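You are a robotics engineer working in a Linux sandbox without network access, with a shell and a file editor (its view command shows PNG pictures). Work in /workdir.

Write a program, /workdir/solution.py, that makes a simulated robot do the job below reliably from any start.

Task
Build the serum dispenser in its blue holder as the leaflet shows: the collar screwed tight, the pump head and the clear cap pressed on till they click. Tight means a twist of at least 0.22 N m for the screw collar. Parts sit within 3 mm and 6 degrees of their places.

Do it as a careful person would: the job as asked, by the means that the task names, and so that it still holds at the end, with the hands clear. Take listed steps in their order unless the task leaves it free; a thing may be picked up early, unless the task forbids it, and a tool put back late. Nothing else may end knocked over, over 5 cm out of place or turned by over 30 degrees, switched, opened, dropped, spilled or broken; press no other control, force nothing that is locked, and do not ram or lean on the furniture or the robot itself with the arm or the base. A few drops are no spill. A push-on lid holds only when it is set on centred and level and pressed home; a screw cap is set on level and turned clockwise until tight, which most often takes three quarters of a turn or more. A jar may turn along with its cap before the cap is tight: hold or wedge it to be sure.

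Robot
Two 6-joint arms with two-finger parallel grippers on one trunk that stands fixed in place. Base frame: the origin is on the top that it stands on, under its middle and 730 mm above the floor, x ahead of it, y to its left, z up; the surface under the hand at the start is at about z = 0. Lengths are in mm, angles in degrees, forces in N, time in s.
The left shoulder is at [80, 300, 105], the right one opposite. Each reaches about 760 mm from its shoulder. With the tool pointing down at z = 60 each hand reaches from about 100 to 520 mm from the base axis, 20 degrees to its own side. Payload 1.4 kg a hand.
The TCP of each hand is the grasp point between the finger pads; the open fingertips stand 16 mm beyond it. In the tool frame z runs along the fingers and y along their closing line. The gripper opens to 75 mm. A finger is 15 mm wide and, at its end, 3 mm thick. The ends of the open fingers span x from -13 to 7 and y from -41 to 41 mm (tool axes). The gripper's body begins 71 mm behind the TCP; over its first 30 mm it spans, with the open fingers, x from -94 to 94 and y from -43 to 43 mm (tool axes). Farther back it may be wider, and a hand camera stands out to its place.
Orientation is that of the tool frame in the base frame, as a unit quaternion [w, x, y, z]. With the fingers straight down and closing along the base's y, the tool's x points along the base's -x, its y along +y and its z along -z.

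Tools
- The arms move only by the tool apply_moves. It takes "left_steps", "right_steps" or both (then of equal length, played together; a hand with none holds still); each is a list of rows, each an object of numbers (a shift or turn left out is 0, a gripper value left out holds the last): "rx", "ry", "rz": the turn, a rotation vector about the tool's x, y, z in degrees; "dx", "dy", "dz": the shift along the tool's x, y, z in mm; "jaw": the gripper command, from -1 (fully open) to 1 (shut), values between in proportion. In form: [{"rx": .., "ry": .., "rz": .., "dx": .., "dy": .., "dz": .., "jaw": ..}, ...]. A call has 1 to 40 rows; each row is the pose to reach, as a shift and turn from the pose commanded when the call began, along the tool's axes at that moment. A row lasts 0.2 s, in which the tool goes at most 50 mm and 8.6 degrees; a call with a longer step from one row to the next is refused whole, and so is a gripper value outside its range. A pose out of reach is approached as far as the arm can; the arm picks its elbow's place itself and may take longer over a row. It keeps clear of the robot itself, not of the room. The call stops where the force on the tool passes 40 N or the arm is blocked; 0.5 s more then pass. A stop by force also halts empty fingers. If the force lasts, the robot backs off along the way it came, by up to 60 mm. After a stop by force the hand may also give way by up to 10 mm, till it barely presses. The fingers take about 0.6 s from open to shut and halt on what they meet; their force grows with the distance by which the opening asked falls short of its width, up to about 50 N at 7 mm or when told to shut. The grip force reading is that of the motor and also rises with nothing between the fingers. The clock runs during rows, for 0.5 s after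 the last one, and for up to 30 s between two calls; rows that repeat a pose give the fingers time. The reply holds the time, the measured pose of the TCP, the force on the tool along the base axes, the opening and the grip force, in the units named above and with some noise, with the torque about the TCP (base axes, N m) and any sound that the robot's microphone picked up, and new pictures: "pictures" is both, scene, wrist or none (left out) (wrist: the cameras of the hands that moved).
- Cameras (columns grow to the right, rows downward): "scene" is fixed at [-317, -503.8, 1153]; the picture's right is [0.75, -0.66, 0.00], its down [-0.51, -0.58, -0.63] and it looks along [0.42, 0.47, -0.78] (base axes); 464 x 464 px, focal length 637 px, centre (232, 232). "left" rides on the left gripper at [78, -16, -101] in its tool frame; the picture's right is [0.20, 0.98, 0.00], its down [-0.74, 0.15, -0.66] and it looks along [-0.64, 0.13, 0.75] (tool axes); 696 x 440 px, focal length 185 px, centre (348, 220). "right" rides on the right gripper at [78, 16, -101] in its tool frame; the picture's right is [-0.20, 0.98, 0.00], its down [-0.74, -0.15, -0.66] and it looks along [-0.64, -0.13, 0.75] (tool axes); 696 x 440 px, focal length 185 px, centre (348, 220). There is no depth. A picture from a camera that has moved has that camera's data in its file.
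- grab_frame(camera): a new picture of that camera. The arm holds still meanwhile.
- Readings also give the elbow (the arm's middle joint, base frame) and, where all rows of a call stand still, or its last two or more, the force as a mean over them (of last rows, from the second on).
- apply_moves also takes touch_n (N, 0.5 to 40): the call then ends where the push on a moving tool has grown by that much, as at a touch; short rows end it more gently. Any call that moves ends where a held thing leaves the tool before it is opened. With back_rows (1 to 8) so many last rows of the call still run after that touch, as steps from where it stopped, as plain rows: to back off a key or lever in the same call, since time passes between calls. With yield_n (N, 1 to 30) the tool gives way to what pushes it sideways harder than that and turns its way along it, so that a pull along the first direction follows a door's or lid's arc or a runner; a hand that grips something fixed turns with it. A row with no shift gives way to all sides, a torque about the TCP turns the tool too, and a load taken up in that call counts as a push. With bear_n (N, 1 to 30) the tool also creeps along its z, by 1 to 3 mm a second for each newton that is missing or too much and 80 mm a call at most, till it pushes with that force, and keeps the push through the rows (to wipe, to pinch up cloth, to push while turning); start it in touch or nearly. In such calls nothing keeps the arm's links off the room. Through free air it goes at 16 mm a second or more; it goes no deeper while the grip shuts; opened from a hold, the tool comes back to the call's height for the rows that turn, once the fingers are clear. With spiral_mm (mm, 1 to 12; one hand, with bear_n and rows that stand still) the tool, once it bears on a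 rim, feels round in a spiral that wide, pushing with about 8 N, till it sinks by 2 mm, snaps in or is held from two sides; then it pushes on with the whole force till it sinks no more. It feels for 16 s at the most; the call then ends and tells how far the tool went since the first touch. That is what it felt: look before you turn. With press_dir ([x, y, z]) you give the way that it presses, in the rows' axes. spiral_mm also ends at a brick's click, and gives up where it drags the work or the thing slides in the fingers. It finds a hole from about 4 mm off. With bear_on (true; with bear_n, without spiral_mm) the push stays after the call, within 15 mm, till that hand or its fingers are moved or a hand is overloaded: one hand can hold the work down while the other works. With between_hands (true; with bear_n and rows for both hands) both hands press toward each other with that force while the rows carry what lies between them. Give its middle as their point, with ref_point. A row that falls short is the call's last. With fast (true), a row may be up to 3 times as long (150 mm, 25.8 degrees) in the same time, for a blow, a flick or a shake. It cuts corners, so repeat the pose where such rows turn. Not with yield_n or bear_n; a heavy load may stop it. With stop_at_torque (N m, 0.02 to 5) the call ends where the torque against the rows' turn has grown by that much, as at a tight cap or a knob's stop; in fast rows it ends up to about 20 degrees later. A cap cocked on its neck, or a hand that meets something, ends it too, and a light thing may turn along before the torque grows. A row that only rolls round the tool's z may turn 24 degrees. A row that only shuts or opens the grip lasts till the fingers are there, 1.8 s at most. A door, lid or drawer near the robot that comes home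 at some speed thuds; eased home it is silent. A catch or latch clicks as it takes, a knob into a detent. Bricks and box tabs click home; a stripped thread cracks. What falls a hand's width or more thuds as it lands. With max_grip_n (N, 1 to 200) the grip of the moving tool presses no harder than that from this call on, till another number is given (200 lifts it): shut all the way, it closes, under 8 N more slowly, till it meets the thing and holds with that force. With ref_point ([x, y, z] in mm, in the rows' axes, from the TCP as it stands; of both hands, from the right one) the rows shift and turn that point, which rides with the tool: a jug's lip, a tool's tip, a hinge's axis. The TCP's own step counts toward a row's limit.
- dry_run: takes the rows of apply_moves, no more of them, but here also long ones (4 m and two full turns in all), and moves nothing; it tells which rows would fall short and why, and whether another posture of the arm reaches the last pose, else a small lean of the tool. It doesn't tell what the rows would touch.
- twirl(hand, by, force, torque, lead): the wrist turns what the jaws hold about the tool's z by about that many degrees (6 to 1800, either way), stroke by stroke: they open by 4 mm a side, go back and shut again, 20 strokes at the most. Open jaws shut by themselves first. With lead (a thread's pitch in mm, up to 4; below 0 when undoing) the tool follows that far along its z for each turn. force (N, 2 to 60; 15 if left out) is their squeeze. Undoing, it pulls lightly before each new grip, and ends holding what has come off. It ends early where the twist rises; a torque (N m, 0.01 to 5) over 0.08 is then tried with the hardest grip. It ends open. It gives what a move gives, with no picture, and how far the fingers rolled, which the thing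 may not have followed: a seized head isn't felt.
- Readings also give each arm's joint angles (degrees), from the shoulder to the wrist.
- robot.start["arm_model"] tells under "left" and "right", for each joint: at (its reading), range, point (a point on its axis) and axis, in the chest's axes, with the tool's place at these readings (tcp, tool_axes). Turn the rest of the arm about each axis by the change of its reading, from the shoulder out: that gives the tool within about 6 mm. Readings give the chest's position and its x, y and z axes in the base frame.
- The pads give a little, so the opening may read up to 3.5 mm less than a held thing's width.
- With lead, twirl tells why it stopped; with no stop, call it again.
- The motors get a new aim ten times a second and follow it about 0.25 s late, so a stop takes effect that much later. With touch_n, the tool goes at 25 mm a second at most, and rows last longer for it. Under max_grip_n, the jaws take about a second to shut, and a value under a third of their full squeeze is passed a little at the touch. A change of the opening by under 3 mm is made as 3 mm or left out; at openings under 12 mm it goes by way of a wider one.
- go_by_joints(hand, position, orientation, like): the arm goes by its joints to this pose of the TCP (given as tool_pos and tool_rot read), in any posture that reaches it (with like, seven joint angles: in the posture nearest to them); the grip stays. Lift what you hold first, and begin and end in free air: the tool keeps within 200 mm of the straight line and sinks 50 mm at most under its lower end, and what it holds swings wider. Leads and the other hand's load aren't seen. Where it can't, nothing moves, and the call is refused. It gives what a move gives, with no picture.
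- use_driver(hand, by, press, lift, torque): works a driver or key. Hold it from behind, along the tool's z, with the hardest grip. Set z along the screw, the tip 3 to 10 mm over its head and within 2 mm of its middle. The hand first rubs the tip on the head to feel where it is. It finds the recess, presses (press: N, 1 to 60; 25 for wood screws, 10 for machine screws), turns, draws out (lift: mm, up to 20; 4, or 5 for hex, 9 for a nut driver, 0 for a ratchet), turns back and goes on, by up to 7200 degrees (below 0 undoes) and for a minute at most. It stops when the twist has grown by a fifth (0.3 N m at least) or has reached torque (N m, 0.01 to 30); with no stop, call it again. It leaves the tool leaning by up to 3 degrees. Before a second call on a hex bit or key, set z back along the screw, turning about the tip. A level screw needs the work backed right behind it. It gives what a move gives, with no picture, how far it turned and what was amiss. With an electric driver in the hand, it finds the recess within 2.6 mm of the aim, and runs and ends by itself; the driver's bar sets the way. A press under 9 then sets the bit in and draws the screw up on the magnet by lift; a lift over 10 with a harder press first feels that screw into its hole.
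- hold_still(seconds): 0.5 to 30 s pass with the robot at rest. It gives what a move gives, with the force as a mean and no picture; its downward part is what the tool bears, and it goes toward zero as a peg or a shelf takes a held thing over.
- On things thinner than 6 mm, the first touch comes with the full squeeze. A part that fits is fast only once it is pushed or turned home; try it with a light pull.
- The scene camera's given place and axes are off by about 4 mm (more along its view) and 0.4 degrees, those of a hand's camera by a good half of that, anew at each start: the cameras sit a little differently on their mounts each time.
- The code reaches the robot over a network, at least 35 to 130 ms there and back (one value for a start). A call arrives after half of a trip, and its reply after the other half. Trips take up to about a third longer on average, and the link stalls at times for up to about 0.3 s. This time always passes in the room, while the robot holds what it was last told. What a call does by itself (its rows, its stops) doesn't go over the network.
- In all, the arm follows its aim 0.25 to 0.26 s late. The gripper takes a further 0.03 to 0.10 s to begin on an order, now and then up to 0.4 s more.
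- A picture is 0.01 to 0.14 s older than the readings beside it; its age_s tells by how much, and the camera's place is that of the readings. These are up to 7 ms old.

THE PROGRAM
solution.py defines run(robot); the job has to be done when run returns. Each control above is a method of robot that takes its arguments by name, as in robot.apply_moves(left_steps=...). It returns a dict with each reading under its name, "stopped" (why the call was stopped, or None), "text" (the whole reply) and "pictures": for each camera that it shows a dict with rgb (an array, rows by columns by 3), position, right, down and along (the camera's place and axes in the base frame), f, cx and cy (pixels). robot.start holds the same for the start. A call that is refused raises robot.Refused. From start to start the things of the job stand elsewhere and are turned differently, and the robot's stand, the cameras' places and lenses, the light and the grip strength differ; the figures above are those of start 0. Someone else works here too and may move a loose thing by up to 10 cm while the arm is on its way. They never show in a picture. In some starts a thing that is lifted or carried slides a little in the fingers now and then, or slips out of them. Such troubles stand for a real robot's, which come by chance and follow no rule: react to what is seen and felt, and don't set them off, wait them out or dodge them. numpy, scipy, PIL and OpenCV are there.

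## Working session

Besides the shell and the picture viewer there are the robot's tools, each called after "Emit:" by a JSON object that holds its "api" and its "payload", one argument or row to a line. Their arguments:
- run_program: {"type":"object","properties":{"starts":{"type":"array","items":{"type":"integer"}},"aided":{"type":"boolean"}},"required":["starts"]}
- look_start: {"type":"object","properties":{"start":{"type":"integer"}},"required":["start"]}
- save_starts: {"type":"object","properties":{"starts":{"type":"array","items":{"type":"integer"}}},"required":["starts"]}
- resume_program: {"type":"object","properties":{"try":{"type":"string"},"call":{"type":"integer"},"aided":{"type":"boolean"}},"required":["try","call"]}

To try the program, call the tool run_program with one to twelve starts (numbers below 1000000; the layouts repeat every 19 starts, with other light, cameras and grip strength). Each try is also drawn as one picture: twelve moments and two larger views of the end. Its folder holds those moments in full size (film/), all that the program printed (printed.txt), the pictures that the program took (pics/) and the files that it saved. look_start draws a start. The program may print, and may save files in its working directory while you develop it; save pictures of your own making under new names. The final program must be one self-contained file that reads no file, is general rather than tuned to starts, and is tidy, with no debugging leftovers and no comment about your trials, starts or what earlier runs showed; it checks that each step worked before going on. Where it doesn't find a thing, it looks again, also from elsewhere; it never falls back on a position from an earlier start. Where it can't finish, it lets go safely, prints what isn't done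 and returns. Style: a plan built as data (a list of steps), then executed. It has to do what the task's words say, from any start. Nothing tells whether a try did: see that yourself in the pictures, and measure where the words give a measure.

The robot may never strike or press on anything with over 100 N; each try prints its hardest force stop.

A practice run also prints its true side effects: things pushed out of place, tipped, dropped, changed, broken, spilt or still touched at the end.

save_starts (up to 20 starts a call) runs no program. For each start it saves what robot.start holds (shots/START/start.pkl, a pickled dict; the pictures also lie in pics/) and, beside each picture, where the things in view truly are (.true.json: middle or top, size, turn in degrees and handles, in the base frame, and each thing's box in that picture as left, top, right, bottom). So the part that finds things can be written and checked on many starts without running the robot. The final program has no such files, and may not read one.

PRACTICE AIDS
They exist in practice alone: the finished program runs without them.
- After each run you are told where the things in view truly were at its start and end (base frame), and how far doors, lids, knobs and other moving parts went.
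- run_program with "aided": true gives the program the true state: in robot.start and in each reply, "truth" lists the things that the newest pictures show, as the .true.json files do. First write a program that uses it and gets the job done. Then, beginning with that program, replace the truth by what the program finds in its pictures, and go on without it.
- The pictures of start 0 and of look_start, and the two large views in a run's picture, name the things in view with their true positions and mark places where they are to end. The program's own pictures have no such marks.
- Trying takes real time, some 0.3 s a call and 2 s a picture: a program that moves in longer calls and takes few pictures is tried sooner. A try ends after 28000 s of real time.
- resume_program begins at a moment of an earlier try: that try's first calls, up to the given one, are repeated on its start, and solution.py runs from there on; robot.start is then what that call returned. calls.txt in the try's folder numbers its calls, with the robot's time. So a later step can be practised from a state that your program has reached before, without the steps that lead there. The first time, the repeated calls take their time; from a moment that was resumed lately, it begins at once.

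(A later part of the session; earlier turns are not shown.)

```bash
cd /workdir && cat src/b_shapes.py src/c_vision.py
```

```text
# ------------------------------------------------------------------ shapes

@dataclass(frozen=True)
class Section:
    """A level cut through a thing: a rectangle with rounded corners."""
    x: float
    y: float
    corner: float
    at: tuple = (0.0, 0.0)

    def distance(self, points):
        over = np.abs(points[..., :2] - self.at) - [self.x - self.corner, self.y - self.corner]
        return np.linalg.norm(np.maximum(over, 0), axis=-1) + np.minimum(over.max(-1), 0) - self.corner

    @cache
    def border(self):
        angles = np.radians(np.arange(0.5, 361))
        outward = np.c_[np.cos(angles), np.sin(angles)]
        return self.at + self.corner * outward + np.sign(outward) * [self.x - self.corner, self.y - self.corner]

    @cache
    def rim(self, z):
        """Evenly spaced points round the section at height z, with their tangents."""
        border = self.border()
        run = np.r_[0, np.cumsum(np.linalg.norm(np.diff(border, axis=0), axis=1))]
        count = int(np.clip(run[-1] / 2.5, 12, 48))
        marks = (np.arange(count)[:, None] + [0.5, 0.45, 0.55]) * run[-1] / count
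        x, y = (np.interp(marks, run, side) for side in border.T)
        points = np.stack([x, y, np.full_like(x, z)], -1)
        return points[:, 0], unit(points[:, 2] - points[:, 1])

    def flanks(self, bottom, top, eye):
        """Points on the two upright lines that bound the section as the eye sees it."""
        border = self.border()
        aside = wrap(bearing(border - eye[:2]) - bearing(-eye))
        count = int(np.clip((top - bottom) / 3, 1, 14))
        heights = bottom + (np.arange(count) + 0.5) * (top - bottom) / count
        points = np.array([[*border[i], z] for i in (aside.argmin(), aside.argmax()) for z in heights])
        return points, np.broadcast_to(UP, points.shape)


def disc(radius, at=(0.0, 0.0)):
    return Section(radius, radius, radius, at)


def square(half, corner=0.0):
    return Section(half, half, corner)


@dataclass(frozen=True)
class Shape:
    """A thing that stands on its origin."""
    name: str
    solids: tuple           # (section, bottom, top), from the foot up
    rims: tuple             # (section, height) of the edges that show
    patches: tuple          # (radius, height) of the rings where its tone shows
    tone: tuple             # the ranges of its brightness, red, blue and roughness against the table's
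    bore: tuple = None      # (section, bottom) of the opening in its top
    symmetry: float = 0.0   # the turn after which it looks the same, 0 if it is round

    @property
    def height(self):
        return self.solids[-1][2]

    @property
    def radius(self):
        return max(np.linalg.norm(section.border(), axis=1).max() for section, _, _ in self.solids)

    def distance(self, points, hollow=False):
        z = points[..., 2]
        gap = np.min([np.maximum(section.distance(points), np.maximum(bottom - z, z - top))
                      for section, bottom, top in self.solids], axis=0)
        if hollow and self.bore:
            gap = np.maximum(gap, np.minimum(-self.bore[0].distance(points), z - self.bore[1]))
        return gap

    def outline(self, eye):
        curves = [section.rim(z) for section, z in self.rims]
        curves += [section.flanks(bottom, top, eye) for section, bottom, top in self.solids if top - bottom > 4]
        return tuple(np.concatenate(part) for part in zip(*curves))


ANY = (-9.0, 9.0)
PLATE, SOCKET, BODY = Section(40.1, 48.1, 4.0), square(29, 2.5), square(19.8, 3.8)
HOLDER = Shape("holder",
               solids=((PLATE, 0, 5.4), (SOCKET, 5.4, 37.5)),
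               rims=((PLATE, 0.5), (PLATE, 5.4), (SOCKET, 37.5), (square(23), 38),
                     *((disc(4, (x, y)), 6.8) for x in (-31.1, 31.1) for y in (-39.1, 39.1))),
               patches=((27, 37.5), (33, 30), (38, 5)), tone=(ANY, (-0.65, -0.12), (0.25, 0.7), ANY),
               bore=(square(23), 6), symmetry=180)
CASE = Shape("case",
             solids=((BODY, 0, 71.8), (disc(18.1), 71.8, 82)),
             rims=((BODY, 0.2), (BODY, 71.8), (disc(17.7), 81.8), (disc(16.1), 82)),
             patches=((20, 12), (20, 30), (20, 66)), tone=(ANY, (0.12, 0.5), (0.2, 0.7), ANY),
             bore=(disc(16.1), 3), symmetry=90)
CARTRIDGE = Shape("cartridge",
                  solids=((disc(14.95), 0, 88),),
                  rims=((disc(14.95), 0.9), (disc(15), 72), (disc(15), 88), (disc(8.05), 87.2)),
                  patches=((15, 15), (15, 38), (15, 60)), tone=(ANY, (0.2, 0.42), (0, 0.15), ANY),
                  bore=(disc(9), 70))
INSERT = Shape("pump insert",
               solids=((disc(7.7), 0, 14), (disc(14.5), 14, 15.5), (disc(9), 15.5, 25.3), (disc(2.85), 25.3, 45.5)),
               rims=((disc(7.7), 0.7), (disc(14.5), 14), (disc(14.6), 15.5), (disc(8.9), 25.3),
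                     (disc(2.85), 26.3), (disc(2.85), 45)),
               patches=((11.5, 15.5), (6, 25)), tone=((0.08, 0.8), (-0.03, 0.05), (-0.08, 0), ANY))
COLLAR = Shape("collar",
               solids=((disc(20.7), 0, 24), (disc(17.5), 24, 30.7)),
               rims=((disc(20.7), 0.8), (disc(20.6), 24), (disc(17.5), 30.7), (disc(9.25), 30.7)),
               patches=((20.7, 6), (20.7, 16), (14, 31)), tone=(ANY, (0.1, 0.3), (-0.8, -0.25), ANY),
               bore=(disc(9.25), 0))
SPRING = Shape("spring",
               solids=((disc(5.8), 0, 12),),
               rims=((disc(5.9), 0), (disc(6), 12), (disc(3.2), 12)),
               patches=((5, 12), (6, 8), (0, 12)), tone=(ANY, (-0.05, 0.06), (-0.1, 0.03), (0.07, 0.8)),
               bore=(disc(3.2), 0))
HEAD = Shape("pump head",
             solids=((disc(10.8), 0, 23.3), (disc(9.5), 23.3, 25)),
             rims=((disc(10.8), 0.3), (disc(10.9), 23.3), (disc(2.65), 25.2)),
             patches=((11, 7), (11, 17), (7, 25)), tone=((-2.5, -0.5), (-0.07, 0.08), (-0.07, 0.07), ANY))
CAP = Shape("cap",
            solids=((disc(19.9), 0, 42),),
            rims=((disc(20.2), -0.1), (disc(20.2), 2.4), (disc(19.1), 42)),
            patches=((20, 12), (20, 22), (20, 32)), tone=((-0.5, 0.05), (0.025, 0.11), (0.02, 0.11), ANY))


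@dataclass(eq=False)
class Thing:
    shape: Shape
    pose: np.ndarray

    @property
    def at(self):
        return self.pose[:3, 3]

    @property
    def middle(self):
        return self.at + self.pose[:3, 2] * self.shape.height / 2

    def distance(self, points, hollow=False):
        return self.shape.distance((points - self.at) @ self.pose[:3, :3], hollow)

    def moved(self, motion):
        return Thing(self.shape, motion @ self.pose)


# ------------------------------------------------------------------ pictures

# The hand in its tool frame. A finger is given from its inner face outward: (x, thickness, z).
FINGER = np.array([(x, y, z) for z, far, near, thick in ((16.5, -2, 7, 3), (8, -10, 8, 4), (0, -18, 8, 8),
                                                       (-20, -38, 8, 12), (-40, -65, 8, 25), (-60, -90, 8, 33))
                   for x in (far, near) for y in (0, thick)], float)
PALM = grid([-100, 10], [-52, 52], [-58, -105])
SIGHT_STEPS = np.geomspace(0.8, 160, 56)
EDGE_NOISE = 0.3


class View:
    """One picture of a hand camera, and where it was taken."""

    def __init__(self, arm, picture):
        self.arm, self.slack, self.push, self.width = arm, arm.slack, arm.push, arm.width
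        self.q = arm.solve(lens_pose(picture) @ inv(arm.lens), arm.q, arm.chain)[0]
        self.rgb, self.focal = picture["rgb"], picture["f"]
        self.centre = np.array([picture["cx"], picture["cy"]])
        self.locate()

    def locate(self):
        self.tool = self.arm.true_chain(self.q, self.slack, push=self.push)[0]
        self.camera = self.tool @ self.arm.mount
        self.__dict__.pop("hidden", None)

    @property
    def eye(self):
        return self.camera[:3, 3]

    def pixels(self, points):
        local = (points - self.eye) @ self.camera[:3, :3]
        return self.centre + self.focal * local[..., :2] / np.maximum(local[..., 2:], 1.0)

    def rays(self, pixels):
        slopes = (pixels - self.centre) / self.focal
        return unit(np.concatenate([slopes, np.ones_like(slopes[..., :1])], -1) @ self.camera[:3, :3].T)

    @cached_property
    def hidden(self):
        """1 where the hand itself fills the picture, and along its margin."""
        mask = np.zeros(self.rgb.shape[:2], np.uint8)
        for corners in [PALM] + [(FINGER + [0, self.width / 2, 0]) * [1, side, 1] for side in (-1, 1)]:
            hull = cv2.convexHull(self.pixels(carry(self.tool, corners)).astype(np.int32))
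            cv2.fillConvexPoly(mask, hull, 1)
        mask[[0, -1]] = mask[:, [0, -1]] = 1
        return cv2.dilate(mask, np.ones((5, 5), np.uint8))

    def shows(self, points):
        return sample(self.hidden, self.pixels(points), cv2.INTER_NEAREST) == 0

    @cached_property
    def tones(self):
        """Brightness, red, blue and roughness of each pixel, against those of the table."""
        logs = np.log(cv2.GaussianBlur(self.rgb, (0, 0), 0.7).astype(np.float32) + 12)
        light, hue = logs.mean(2), logs[..., ::2] - logs[..., 1:2]
        ground = grid(np.arange(0, 450, 10.0), self.eye[1] + np.arange(-400, 400, 10.0), [0.0])
        greys = sample(hue, self.pixels(ground[self.shows(ground)]))
        greys = np.r_[greys[np.linalg.norm(greys, axis=1) < 0.2], np.zeros((10, 2))]
        around = np.log(cv2.medianBlur(self.rgb.mean(2).astype(np.uint8), 61).astype(np.float32) + 12)
        rough = np.sqrt(cv2.GaussianBlur((light - cv2.GaussianBlur(light, (0, 0), 2)) ** 2, (0, 0), 1.2))
        return np.dstack([light - around, hue - np.median(greys, axis=0), rough]).astype(np.float16)

    def likeness(self, shape):
        """From 0 to 1 for each pixel: how well it has the shape's tone."""
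        low, high = np.float32(shape.tone).T
        return np.exp2(-np.square(np.square(np.square((2 * self.tones - low - high) / (high - low)))).sum(2))

    def grain(self, blur):
        """The direction of the edges as a doubled angle, fading out where there are none."""
        image = cv2.GaussianBlur(self.rgb.astype(np.float32), (0, 0), 0.6)
        dx, dy = (cv2.Sobel(image, -1, *order, scale=1 / 8) for order in ((1, 0), (0, 1)))
        parts = np.stack([dx * dx - dy * dy, 2 * dx * dy, dx * dx + dy * dy], -1).sum(2)
        parts = parts[..., :2] / (parts[..., 2:] + 25)
        return cv2.GaussianBlur(parts, (0, 0), blur)

    def edges(self, pixels, normals, reach):
        """How far along each normal the likeliest edge lies, and how clear it is."""
        steps = np.arange(-reach - 1, reach + 1.01, 0.25)
        along = normals[:, None, ::-1] * [1, -1]
        line = pixels[:, None] + steps[:, None] * normals[:, None]
        image = self.rgb.astype(np.float32)
        strip = np.mean([sample(image, line + k * along, cv2.INTER_CUBIC) for k in (-1, 0, 1)], axis=0)
        rise = np.linalg.norm(strip[:, 6:] - strip[:, :-6], axis=2)
        before, here, after, steps = rise[:, :-2], rise[:, 1:-1], rise[:, 2:], steps[4:-4]
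        peaks = here * ((here > before) & (here >= after))
        best = np.arange(len(peaks)), (np.sqrt(peaks) * np.exp(-(steps / reach) ** 2)).argmax(1)
        bend = np.minimum(before - 2 * here + after, -1e-6)[best]
        offsets = steps[best[1]] + 0.25 * np.clip((before - after)[best] / (2 * bend), -1, 1)
        return offsets, np.clip((peaks[best] - 5) / 20, 0, 1)

    def trace(self, thing, others=()):
        """The points of a thing's outline that can be seen from here, and their normals in the picture."""
        points, tangents = thing.shape.outline((self.eye - thing.at) @ thing.pose[:3, :3])
        points, tangents = carry(thing.pose, points), tangents @ thing.pose[:3, :3].T
        seen = self.shows(points)
        sight = points[:, None] + unit(self.eye - points)[:, None] * SIGHT_STEPS[:, None]
        seen &= thing.distance(sight, hollow=True).min(1) > -0.2
        for other in others:
            if other is not thing and np.linalg.norm(other.middle - sight, axis=-1).min() < other.shape.height + 40:
                seen &= other.distance(sight[:, 4:], hollow=True).min(1) > 0.2
        points, tangents = points[seen], tangents[seen]
        return points, unit(self.pixels(points + 0.2 * tangents) - self.pixels(points))[:, ::-1] * [1, -1]


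def sample(image, pixels, method=cv2.INTER_LINEAR):
    flat = np.clip(pixels - 0.5, -9, 9999).reshape(-1, 2).astype(np.float32)
    rows = np.resize(flat, (len(flat) // 1024 + 1, 1024, 2))
    values = cv2.remap(image, rows, None, method, borderMode=cv2.BORDER_REPLICATE)
    return values.reshape((-1,) + image.shape[2:])[:len(flat)].reshape(pixels.shape[:-1] + image.shape[2:])


def agreement(view, grain, points, normals):
    """For each point, how well the picture's edges run along the outline there."""
    doubled = np.stack([normals[..., 0] ** 2 - normals[..., 1] ** 2, 2 * normals[..., 0] * normals[..., 1]], -1)
    return (sample(grain, view.pixels(points)) * doubled).sum(-1)


@dataclass
class Fit:
    motion: np.ndarray      # carries the things from where they were thought to be to where they are seen
    evidence: np.ndarray    # rows of (weights, miss): what the edges alone say of a further twist of the pivot
    match: float            # the share of the outline that lies on an edge
    count: int              # the number of outline points in sight


def fit(views, things, pivot, spread, others=(), reaches=(3, 2, 1.5, 1.2, 1.2)):
    """Moves things as one body till their outlines lie on the pictures' edges.

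    The body may turn about and shift along the pivot's axes by about spread.
    """
    spread, change = np.maximum(spread, 1e-4), np.zeros(6)
    for reach in reaches:
        at = pivot @ twist(change)
        body = [thing.moved(at @ inv(pivot)) for thing in things]
        rows, hits = [np.zeros((7, 7))], [np.zeros(0)]
        for view in views:
            for thing in body:
                points, normals = view.trace(thing, body + [other for other in others if other not in things])
                if not len(points):
                    continue
                pixels = view.pixels(points)
                offsets, clear = view.edges(pixels, normals, reach)
                rates = np.stack([((view.pixels(points + 0.1 * axis) - pixels) * normals).sum(1) / 0.1
                                  for axis in at[:3, :3].T], -1)
                turns = np.radians(np.cross(carry(inv(at), points), rates))
                trust = clear / (1 + (3 * offsets / reach) ** 2) * min(1, 25 / len(points))
                rows.append(np.c_[turns, rates, offsets] * np.sqrt(trust)[:, None] / EDGE_NOISE)
                hits.append(np.minimum(2 * clear, 1) * np.exp(-(offsets / 0.7) ** 4))
        evidence = np.linalg.qr(np.concatenate(rows), mode="r")[:6]
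        step = np.linalg.lstsq(np.r_[evidence[:, :6], np.diag(1 / spread)], np.r_[evidence[:, 6], -change / spread])[0]
        change = change + step
    evidence[:, 6] -= evidence[:, :6] @ step
    hits = np.concatenate(hits)
    return Fit(pivot @ twist(change) @ inv(pivot), evidence, hits.sum() / max(len(hits), 1), len(hits))


def search(views, thing, span, step, others=(), yaws=(0.0,), blur=1.2):
    """The level shift within span, and the turn, at which a thing's outline agrees best with the pictures."""
    marks = np.arange(-span, span + step / 2, step)
    shifts = grid(marks, marks, [0.0])
    grains = [view.grain(blur) for view in views]
    best = (-1.0, thing)
    for yaw in yaws:
        turned = Thing(thing.shape, thing.pose @ upright(np.zeros(3), yaw))
        total, count = np.zeros(len(shifts)), 10
        for view, grain in zip(views, grains):
            points, normals = view.trace(turned, [other for other in others if other is not thing])
            total += agreement(view, grain, points + shifts[:, None], normals).sum(1)
            count += len(points)
        if total.max() / count > best[0]:
            best = (total.max() / count, turned.moved(shift(*shifts[total.argmax()])))
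    return best


def tone_scores(views, shape, spots):
    """For each spot on the table, how much the pictures show the shape's tone there and not beside it."""
    inside = [(r * np.cos(a), r * np.sin(a), z) for r, z in shape.patches for a in (-0.8, 0, 0.8)]
    wide, gap = shape.radius, 4 + shape.radius / 5
    beside = [(0, side * (wide + gap), shape.height * z) for side in (-1, 1) for z in (0.25, 0.75)]
    beside += [(wide + gap, 0, 0), (-wide - gap, 0, shape.height)]
    total, weight = np.zeros(len(spots)), np.full(len(spots), 0.3)
    for view in views:
        seen = np.flatnonzero(view.shows(spots + UP * shape.height / 2))
        away = view.eye - spots[seen]
        points = carry(upright(spots[seen], bearing(away)), np.array(inside + beside))
        likeness, shown = sample(view.likeness(shape), view.pixels(points)), view.shows(points)
        trust = shown.mean(1) ** 2 * np.minimum(1, (250 / np.linalg.norm(away, axis=1)) ** 2)
        total[seen] += trust * (likeness[:, :len(inside)].mean(1) - likeness[:, len(inside):].mean(1))
        weight[seen] += trust
    return total / weight


def best_spots(scores, spots, apart, count):
    scores = scores.copy()
    for _ in range(count):
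        best = scores.argmax()
        if scores[best] < 0.1:
            break
        yield spots[best], scores[best]
        scores[np.linalg.norm(spots - spots[best], axis=1) < apart] = 0


def closest(views, thing, count):
    shown = [view for view in views if view.shows(thing.middle) and np.linalg.norm(view.eye - thing.at) < 480]
    return sorted(shown, key=lambda view: np.linalg.norm(view.eye - thing.at))[:count]


def find(views, shape, spots, others=()):
    """The likeliest upright things of that shape on the spots: (score, thing), best first."""
    found = []
    for spot, tone in best_spots(tone_scores(views, shape, spots), spots, shape.radius + 5, 4):
        thing = Thing(shape, upright(spot))
        near = closest(views, thing, 6)
        thing = search(near, thing, 6, 1.5, others, np.arange(0, shape.symmetry or 1, 7.5))[1]
        seen = fit(near, [thing], thing.pose, [0, 0, 5 if shape.symmetry else 0, 3, 3, 0], others)
        thing = thing.moved(seen.motion)
        found.append((tone * search(near, thing, 0, 1, others, blur=0.5)[0], thing))
    return sorted(found, key=lambda entry: -entry[0])


def point_cloud(views):
    """Points on whatever has a pattern, each met by rays from several pictures."""
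    sift, marks, points = cv2.SIFT_create(1000, 3, 0.015), [], [np.zeros((0, 3))]
    for view in views:
        keys, looks = sift.detectAndCompute(cv2.cvtColor(view.rgb, cv2.COLOR_RGB2GRAY), 1 - view.hidden)
        if len(keys) > 10:
            rays = view.rays(np.array([key.pt for key in keys]) + 0.25).astype(np.float32)
            marks.append((view.eye.astype(np.float32), rays, np.sqrt(looks / looks.sum(1, keepdims=True))))
    for (eye, rays, looks), (eye2, rays2, looks2) in combinations(marks, 2):
        base = eye2 - eye
        alike = looks @ looks2.T * (np.abs(unit(np.cross(rays, base)) @ rays2.T) < 0.005)
        best, first = alike.argmax(1), alike.max(1)
        alike[np.arange(len(best)), best] = 0
        normal = np.cross(rays, rays2[best])
        depths = [(np.cross(base, ray) * normal).sum(1) / ((normal ** 2).sum(1) + 1e-9) for ray in (rays2[best], rays)]
        good = (first > 0.87) & (1 - first < 0.6 * (1 - alike.max(1))) & (np.linalg.norm(normal, axis=1) > 0.12)
        good &= (np.min(depths, 0) > 140) & (np.max(depths, 0) < 650)
        met = (eye + rays * depths[0][:, None])[good]
        points.append(np.delete(met, cKDTree(met).query_pairs(8, output_type="ndarray")[:, 1], axis=0))
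    points = np.concatenate(points)
    return points[cKDTree(points).query_ball_point(points, 4, return_length=True) >= 3]


def leaning_board(points):
    """Points all over the largest leaning face in the cloud, blank parts included."""
    points = points[(points[:, 2] > 25) & (points[:, 2] < 300)]
    normals = turn(np.outer(np.arange(-60, 61, 1.5), UP))[:, None] @ turn(np.outer(np.arange(10, 40, 1.5), [0, 1, 0]))
    normals = normals[..., 0].reshape(-1, 3)
    counts = np.array([np.histogram(points @ normal, np.arange(-200, 900, 6))[0] for normal in normals])
    if counts.max() < 20:
        return np.zeros((0, 3))
    which, layer = np.unravel_index(counts.argmax(), counts.shape)
    normal, depth = normals[which], -197 + 6 * layer
    across = unit(np.cross(UP, normal))
    upward = np.cross(normal, across)
    ends = np.percentile(points[np.abs(points @ normal - depth) < 5] @ across, [1, 99])
    face = grid(np.arange(ends[0] - 50, ends[1] + 50, 8), np.arange(-600, 900, 8)) @ [across, upward]
    face += (depth - 4) * normal
    return face[(face[:, 2] > 0) & (face[:, 2] < 280)]
```

```bash
cd /workdir && cat src/d_calib.py src/e_bench.py src/f_plan.py src/g_parts.py
```

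```text
# ------------------------------------------------------------------ calibration

VIEW_SCATTER = np.array([0.1, 0.1, 0.1, 0.3, 0.3, 0.3])


@dataclass
class Sighting:
    """A thing that stands on the table, as one picture shows it."""
    view: View
    thing: Thing
    seen: np.ndarray        # its pose in the camera's frame
    evidence: np.ndarray


def sight(view, thing, guess=None, others=(), reaches=(2, 1.5, 1.2, 1.2)):
    """A sighting of the thing near its known pose, or near the guess, if its outline is there."""
    guess = guess or thing
    spread = [2, 2, 2 if guess.shape.symmetry else 0, 4, 4, 4]
    found = fit([view], [guess], guess.pose, spread, [other for other in others if other is not thing], reaches)
    if found.count < 25 or found.match < 0.45:
        return None
    scatter = found.evidence[:, :6] * VIEW_SCATTER
    evidence = np.linalg.solve(np.linalg.cholesky(np.eye(6) + scatter @ scatter.T), found.evidence)
    return Sighting(view, thing, inv(view.camera) @ found.motion @ guess.pose, evidence)


def adjust(sightings, rounds=4, tolerance=3.0):
    """Finds the arms' errors and the things' places that explain all sightings best."""
    arms = list(dict.fromkeys(s.view.arm for s in sightings))
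    things = list(dict.fromkeys(s.thing for s in sightings))
    size, split = len(ERROR_SPREAD), len(ERROR_SPREAD) * len(arms)
    state = np.concatenate([(arm.errors - USUAL_ERRORS) / ERROR_SPREAD for arm in arms] + [np.zeros(3 * len(things))])
    pull = np.r_[np.ones(split), np.ravel([(0.01, 0.01, 0.01 if t.shape.symmetry else 100) for t in things])]
    evidence = np.array([s.evidence for s in sightings])
    unseen = inv([s.seen for s in sightings])

    def unpack(states):
        errors = USUAL_ERRORS + ERROR_SPREAD * states[:, :split].reshape(len(states), -1, size)
        moves = states[:, split:].reshape(len(states), -1, 3)
        return errors, np.array([t.pose for t in things]) @ upright(moves * [1, 1, 0], moves[..., 2])

    def misses(states):
        errors, poses = unpack(states)
        cameras = np.zeros((len(states), len(sightings), 4, 4))
        for i, arm in enumerate(arms):
            own = [k for k, s in enumerate(sightings) if s.view.arm is arm]
            q, slack = (np.array([getattr(sightings[k].view, key) for k in own]) for key in ("q", "slack"))
            tools = arm.true_chain(q, slack, errors[:, i, None])[0]
            cameras[:, own] = tools @ arm.lens @ twist(errors[:, i, None, MOUNT])
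        gaps = twist_of(unseen @ inv(cameras) @ poses[:, [things.index(s.thing) for s in sightings]])
        return (evidence[..., :6] @ gaps[..., None])[..., 0] - evidence[..., 6]

    for left in range(rounds, 0, -1):
        miss = misses(state + 1e-3 * np.eye(len(state) + 1, len(state), -1))
        trust = 1 / np.sqrt(1 + (miss[0] ** 2).sum(1, keepdims=True) / (tolerance * 1.5 ** (left - 1)) ** 2)
        rates = ((miss[1:] - miss[0]) * trust).reshape(len(state), -1).T / 1e-3
        state -= np.linalg.lstsq(np.r_[rates, np.diag(pull)], np.r_[(miss[0] * trust).ravel(), pull * state])[0]
    errors, poses = unpack(state[None])
    for arm, found in zip(arms, errors[0]):
        arm.errors = found
    for thing, found in zip(things, poses[0]):
        thing.pose = found
    return np.linalg.norm(misses(np.r_[state[:split], np.zeros(3 * len(things))][None])[0], axis=1)


# ------------------------------------------------------------------ the bench

SWEEP = (35, 0, -35, -65)       # bearings of the first look round, counted away from the other arm
# Where to look at a place from: ahead of it, beside it, height, the hand's yaw and its pitch.
VIEWPOINTS = ((-20, -120, 135, -30, 10), (-40, -90, 140, 45, 15), (-90, 0, 135, 0, 35), (0, 0, 130, 0, 10),
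              (40, 0, 200, 0, 30), (-40, 90, 140, -45, 15), (-20, 120, 135, 30, 10))
HOLDER_REACH = 540.0
FOUND_SCORE = 0.15
TRUNK = Shape("trunk", ((disc(55), 0, 65), (disc(28), 65, 600)), (), (), ())
SHOULDER = Shape("shoulder", ((disc(60), 0, 150),), (), (), ())


def spots_round(middle, radius, step):
    marks = np.arange(-radius, radius + 1.0, step)
    spots = grid(marks, marks, [0.0])
    spots = spots[np.linalg.norm(spots, axis=1) <= radius] + middle * [1, 1, 0]
    return spots[spots[:, 0] > 10]


def ring_pose(arm, swing):
    """A pose high up and close to the arm's foot, clear of all that stands on the table."""
    return hand_pose(arm.foot + turn(swing * UP) @ [205, 0, 180], swing, 10)


def viewpoints(arm, middle):
    """The poses within the arm's reach from which to look at a place from several sides."""
    swing = bearing(middle - arm.foot)
    for ahead, beside, height, yaw, pitch in VIEWPOINTS:
        poses = hand_pose(middle + turn(swing * UP) @ [ahead, beside, height], swing + yaw, pitch + np.arange(0, 25, 8))
        eyes = (poses @ arm.mount)[:, :3, 3]
        good = (arm.solve(poses)[1] > 4) & (np.hypot(*(eyes - arm.foot)[:, :2].T) > 90) & (eyes[:, 2] > 125)
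        if good.any():
            yield poses[good.argmax()]


class Bench:
    """What is known of the table: the holder, the stack in it, the loose parts and what else is in the way."""

    def __init__(self, robot):
        self.robot = robot
        self.arms = [Arm(robot, side) for side in ("left", "right")]
        self.views = [View(arm, robot.start["pictures"][arm.side]) for arm in self.arms]
        self.sightings, self.stack, self.loose = [], [], {}
        self.holder, self.clutter, self.clutter_girth = None, None, None
        self.frame = [Thing(TRUNK, np.eye(4))] + [Thing(SHOULDER, shift(*arm.foot)) for arm in self.arms]

    @property
    def things(self):
        return [self.holder, *self.stack, *self.loose.values()]

    @property
    def workers(self):
        return [arm for arm in self.arms if np.linalg.norm(self.holder.at - arm.foot) < HOLDER_REACH]

    def look(self, arm):
        self.views.append(View(arm, self.robot.grab_frame(camera=arm.side)["pictures"][arm.side]))
        return self.views[-1]

    def sweep(self, swings):
        for arm in self.arms:
            arm.move(ring_pose(arm, bearing(arm.pose[:3, 3] - arm.foot)))
        for arm in self.arms:
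            for swing in swings:
                arm.move(ring_pose(arm, swing * arm.outward))
                self.look(arm)
            arm.move(ring_pose(arm, 25 * arm.outward))

    def spot_holder(self, view, spots, yaws):
        """The holder as one picture shows it, to a camera that is not yet calibrated."""
        for spot, _ in best_spots(tone_scores([view], HOLDER, spots), spots, 60, 3):
            score, guess = search([view], Thing(HOLDER, upright(spot)), 18, 3, yaws=yaws, blur=1.8)
            sighting = sight(view, self.holder, guess, reaches=(5, 4, 3, 2, 1.5, 1.2, 1.2))
            if score > 0.3 and sighting:
                return sighting
        return None

    def find_holder(self):
        for swings in (SWEEP, (80, 55, 15, -15, -50, -80)):
            self.sweep(swings)
            seen = [self.spot_holder(view, spots_round(view.eye, 480, 6), np.arange(-90, 90, 6.0))
                    for view in self.views]
            poses = np.array([s.view.camera @ s.seen for s in seen if s]).reshape(-1, 4, 4)
            votes = (np.linalg.norm(poses[:, None, :3, 3] - poses[:, :3, 3], axis=2) < 60).sum(1)
            if len(poses) and votes.max() >= 2:
                best = poses[votes.argmax()]
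                self.holder = Thing(HOLDER, upright(best[:3, 3] * [1, 1, 0], bearing(best[:3, 0])))
                return
        raise Failed("the blue holder was not found")

    def circle_holder(self, arm):
        for pose in viewpoints(arm, self.holder.at):
            arm.move(pose)
            self.look(arm)
        arm.move(ring_pose(arm, 25 * arm.outward))

    def calibrate(self, rounds=3):
        """Adjusts arms and places to the sightings; the stack goes with the holder."""
        before = self.holder.pose
        adjust(self.sightings, rounds)
        for thing in self.stack:
            thing.pose = self.holder.pose @ inv(before) @ thing.pose
        for view in self.views:
            view.locate()

    def sight_all(self, views, things):
        seen = (sight(view, thing, others=self.things) for view in views for thing in things
                if np.linalg.norm(view.eye - thing.at) < 420)
        return [sighting for sighting in seen if sighting]

    def free_spots(self, middle, radius):
        spots = spots_round(middle, radius, 3)
        return spots[np.min([thing.distance(spots + UP) for thing in self.things], axis=0) > 3]

    def survey(self, shapes):
        """Finds the holder, calibrates the arms on it, then finds the parts and maps what else stands there."""
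        self.find_holder()
        for arm in self.workers:
            self.circle_holder(arm)
        self.views = [view for view in self.views if view.arm in self.workers]
        yaws = bearing(self.holder.pose[:3, 0]) + np.arange(-12, 13, 3.0)
        seen = (self.spot_holder(view, spots_round(self.holder.at, 75, 4), yaws) for view in self.views)
        self.sightings = [sighting for sighting in seen if sighting]
        for rounds in (8, 4, 4):
            if len(self.sightings) < 4:
                raise Failed("the holder was not seen well enough to calibrate the arms")
            self.calibrate(rounds)
            self.sightings = self.sight_all(self.views, [self.holder])
        for shape in shapes:
            found = find(self.views, shape, self.free_spots(self.holder.at, 380), self.things)
            if found and found[0][0] > FOUND_SCORE:
                self.loose[shape] = found[0][1]
        for _ in range(2):
            self.sightings = self.sight_all(self.views, self.things)
            self.calibrate()
        self.map_clutter()

    def map_clutter(self):
        """Keeps the leaflet's face, and a column under every other point that belongs to no part."""
        cloud = point_cloud(self.views)
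        cloud = cloud[(cloud[:, 2] > 8) & (np.min([t.distance(cloud) for t in self.things + self.frame], axis=0) > 12)]
        board = leaning_board(cloud)
        rest = cloud[(cKDTree(board).query(cloud)[0] > 20) & (cloud[:, 2] < 170)]
        rest = rest[cKDTree(rest).query_ball_point(rest, 35, return_length=True) >= 6]
        columns = np.concatenate([rest * [1, 1, share] for share in (0.2, 0.4, 0.6, 0.8, 1)])
        self.clutter = cKDTree(np.r_[board, columns, [[0, 0, -999]]])
        self.clutter_girth = np.r_[np.zeros(len(board)), np.tile(2 + 0.3 * rest[:, 2], 5), 0]


# ------------------------------------------------------------------ keeping clear

# The hand as balls (x, y, z, radius) in its tool frame; a finger's y counts from its inner face.
FINGER_BALLS = np.array([(2, 1.5, 12, 4), (2, 3, 4, 6), (-8, 3, 4, 6), (1, 5, -8, 7), (-10, 5, -8, 7), (-20, 5, -8, 6),
                         (0, 7, -22, 9), (-16, 7, -22, 9), (-32, 7, -22, 9),
                         (-4, 12, -40, 14), (-28, 12, -40, 14), (-52, 12, -40, 14)], float)
BODY_BALLS = np.r_[grid([-84, -58, -32, -8], [-35, 0, 35], [-74], [19]),
                   [(-50, 0, -115, 45), (-45, 0, -160, 42), (-45, 0, -205, 42), (20, 0, -125, 18), (52, 0, -122, 18)]]
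FINGERTIP = np.array([2.0, 0, 17])
PITCHES = np.arange(0, 41, 2.5)
CAMERA_BALL = np.array([7.0, 0, -4, 23])
SAFE_GAP = 18.0
TRAVEL_HEIGHT = 98.0    # above any loose part, wherever it may have been put


def hand_balls(arm, opening):
    fingers = [(FINGER_BALLS + [0, opening / 2, 0, 0]) * [1, side, 1, 1] for side in (-1, 1)]
    return np.concatenate([*fingers, BODY_BALLS, [CAMERA_BALL + np.r_[arm.mount[:3, 3], 0]]])


def part_balls(shape, grip):
    """A held part as balls in the tool frame."""
    rims = np.concatenate([section.rim(z)[0][::4] for section, *ends in shape.solids for z in ends])
    return np.c_[carry(grip, rims), np.ones(len(rims))]


def clearance(bench, poses, balls, ignore=()):
    """For each pose of the tool, the smallest gap between the balls and anything that stands on the table."""
    middles = carry(poses, balls[:, :3])
    gaps, nearest = bench.clutter.query(middles, eps=0.2)
    gaps = gaps - bench.clutter_girth[nearest]
    for thing in bench.things + bench.frame:
        if thing not in ignore:
            gaps = np.minimum(gaps, thing.distance(middles))
    gaps = np.minimum(gaps, np.where(balls[:, 2] < -50, middles[..., 2], np.inf))
    return (gaps - balls[:, 3]).min(-1)


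def crowding(gap):
    return (np.maximum(SAFE_GAP - gap, 0) / 6) ** 2


def strain(room):
    """The cost of working near the end of the arm's reach."""
    return np.where(room > 1, (np.maximum(12 - room, 0) / 6) ** 2, np.inf)


def route(bench, arm, goal, ignore=()):
    """Poses to pass on the way to the goal: up and inward as far as is needed to keep clear."""
    start = arm.pose
    balls = hand_balls(arm, arm.width if arm.held else arm.opening)
    if arm.held:
        balls = np.r_[balls, part_balls(arm.held, arm.grip)]
    ends = clearance(bench, np.array([start, goal]), balls, ignore)
    best = (np.inf, [goal])
    floor = TRAVEL_HEIGHT + start[2, 3] - (carry(start, balls[:, :3])[:, 2] - balls[:, 3]).min()
    for height, radius in grid(floor + np.array([0, 30, 55, 80, -25, -50, -100]), [900, 420, 340, 260]):
        stops = []
        for pose in (start, goal):
            reach = (pose[:3, 3] - arm.foot) * [1, 1, 0]
            lifted = shift(z=max(height - pose[2, 3], 0)) @ pose
            while arm.solve(lifted)[1] < 2 and lifted[2, 3] > pose[2, 3]:
                lifted = shift(z=-min(15, lifted[2, 3] - pose[2, 3])) @ lifted
            inward = -unit(reach) * max(np.linalg.norm(reach) - radius, 0)
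            stops.append([lifted, shift(*inward[:2], max(height - pose[2, 3], 0)) @ pose])
        stops = [start, *stops[0], *stops[1][::-1], goal]
        stops = [b for a, b in zip(stops, stops[1:]) if not np.allclose(a, b, atol=0.01)]
        poses = np.concatenate([arm.path(b, 25, a) for a, b in zip([start] + stops, stops)] + [[goal]])
        run = np.cumsum(np.linalg.norm(np.diff(poses[:, :3, 3], axis=0, prepend=[start[:3, 3]]), axis=1))
        wanted = np.minimum(np.minimum(ends[0] + 0.15 * run, ends[1] + 0.15 * (run[-1] - run)), SAFE_GAP + 6)
        lack = max((wanted - clearance(bench, poses, balls, ignore)).max(), 0)
        cost = lack ** 2 + run[-1] / 20
        if cost < best[0] and arm.solve(poses)[1].min() > 0:
            best = (cost, stops)
            if lack < 0.5:
                break
    return best[1]


def travel(bench, arm, goal, ignore=()):
    for stop in route(bench, arm, goal, ignore):
        arm.move(stop, 25 if arm.held else 35)


def hand_at(tips, yaw, pitch):
    """The hand's pose that has its fingertips round that point, their lowest corner level with it."""
    raised = tips + np.multiply.outer(5 * np.sin(np.radians(pitch)), UP)
    return hand_pose(raised, yaw, pitch) @ shift(*-FINGERTIP)


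def best_yaws(bench, arm, thing, heights, opening, ignore):
    """For each pitch, the best yaw for the fingertips to pass these heights over a thing's foot, and its cost."""
    swing = bearing(thing.at - arm.foot)
    yaws = swing + np.arange(-90, 91, 10.0)
    if thing.shape.symmetry:
        yaws = swing + wrap(bearing(thing.pose[:3, 0]) - swing + np.arange(0, 360, thing.shape.symmetry))
    poses = shift(z=np.array(heights))[:, None, None] @ hand_at(thing.at, yaws, PITCHES[:, None])
    costs = strain(arm.solve(poses)[1].min(0)) + ((yaws - swing) / 50) ** 2
    costs += crowding(clearance(bench, poses, hand_balls(arm, opening), ignore).min(0))
    return yaws[costs.argmin(1)], costs.min(1)


def plan_hand(bench, places, opening, arms=None):
    """The arm, pitch and a yaw for each place that serve them all most easily; a place is (thing, heights, ignore)."""
    options = []
    for arm in arms or bench.workers:
        yaws, costs = zip(*(best_yaws(bench, arm, thing, heights, opening, ignore) for thing, heights, ignore in places))
        costs = np.sum(costs, axis=0) + (PITCHES / 12) ** 2
        best = costs.argmin()
        options.append((costs[best], arm, PITCHES[best], *np.array(yaws)[:, best]))
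    cost, *choice = min(options, key=lambda option: option[0])
    if not np.isfinite(cost):
        raise Failed(f"the {places[0][0].shape.name} is out of reach")
    return choice


def plan_strokes(bench, tips, opening):
    """The arm, pitch and first yaw that allow the longest clockwise turn round the stack, and that turn."""
    options = []
    for arm in bench.workers:
        yaws = bearing(tips - arm.foot) + np.arange(96, -97, -8.0)
        for pitch in (0, 2.5, 5, 7.5, 10, 15, 20):
            poses = hand_at(tips, yaws, pitch)
            gaps = clearance(bench, poses, hand_balls(arm, opening), [bench.holder, *bench.stack])
            free = np.r_[False, (arm.solve(poses)[1] > 4) & (gaps > SAFE_GAP), False]
            for first, end in np.flatnonzero(np.diff(free)).reshape(-1, 2):
                span = yaws[first] - yaws[end - 1]
                options.append((span - 4 * pitch, arm, pitch, yaws[first], span))
    if not options or max(option[0] for option in options) < 0:
        raise Failed("the hand has no room to turn round the stack")
    return max(options, key=lambda option: option[0])[1:]


# ------------------------------------------------------------------ the parts

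@dataclass(frozen=True)
class Part:
    """How a part is held and how it goes in. Heights in the stack are those of its foot above the table."""
    shape: Shape
    width: float            # what the gripper reads when it holds the part
    tips: float             # how far above the part's foot the fingertips end
    squeeze: float
    meets_at: float         # where it first can touch the stack
    let_go_at: float        # the fingers carry it no deeper
    seat: float
    push: float             # the most force with which it is pushed in
    pressed: tuple = None   # a tight fit is pressed home with the fingertips: (height on the part, opening)
    clicks: bool = False
    slack: float = 2.0      # how far from its seat it may seem to be

    @property
    def opening(self):
        return min(self.width + 18, JAW_SPAN)

    @property
    def above(self):
        """The height over the part's foot at which the fingertips are clear of it."""
        return self.shape.height + 12


PARTS = {part.shape: part for part in (
    Part(CASE, 39.6, 48, 30, meets_at=38, let_go_at=10, seat=10, push=4),
    Part(CARTRIDGE, 29.6, 70, 40, meets_at=92, let_go_at=26, seat=14, push=28, pressed=(88, 19)),
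    Part(INSERT, 4.8, 30, 50, meets_at=102, let_go_at=88, seat=88, push=28, pressed=(25.3, 9)),
    Part(COLLAR, 41, 7, 30, meets_at=103.5, let_go_at=88, seat=88, push=11),
    Part(SPRING, 10.8, 4, 25, meets_at=133.5, let_go_at=114, seat=114, push=4, slack=5),
    Part(HEAD, 20.8, 8, 50, meets_at=133.5, let_go_at=119.5, seat=119.5, push=28, pressed=(25, 9), clicks=True),
    Part(CAP, 39.8, 16, 35, meets_at=116, let_go_at=107, seat=107, push=28, pressed=(42, 24), clicks=True))}
```

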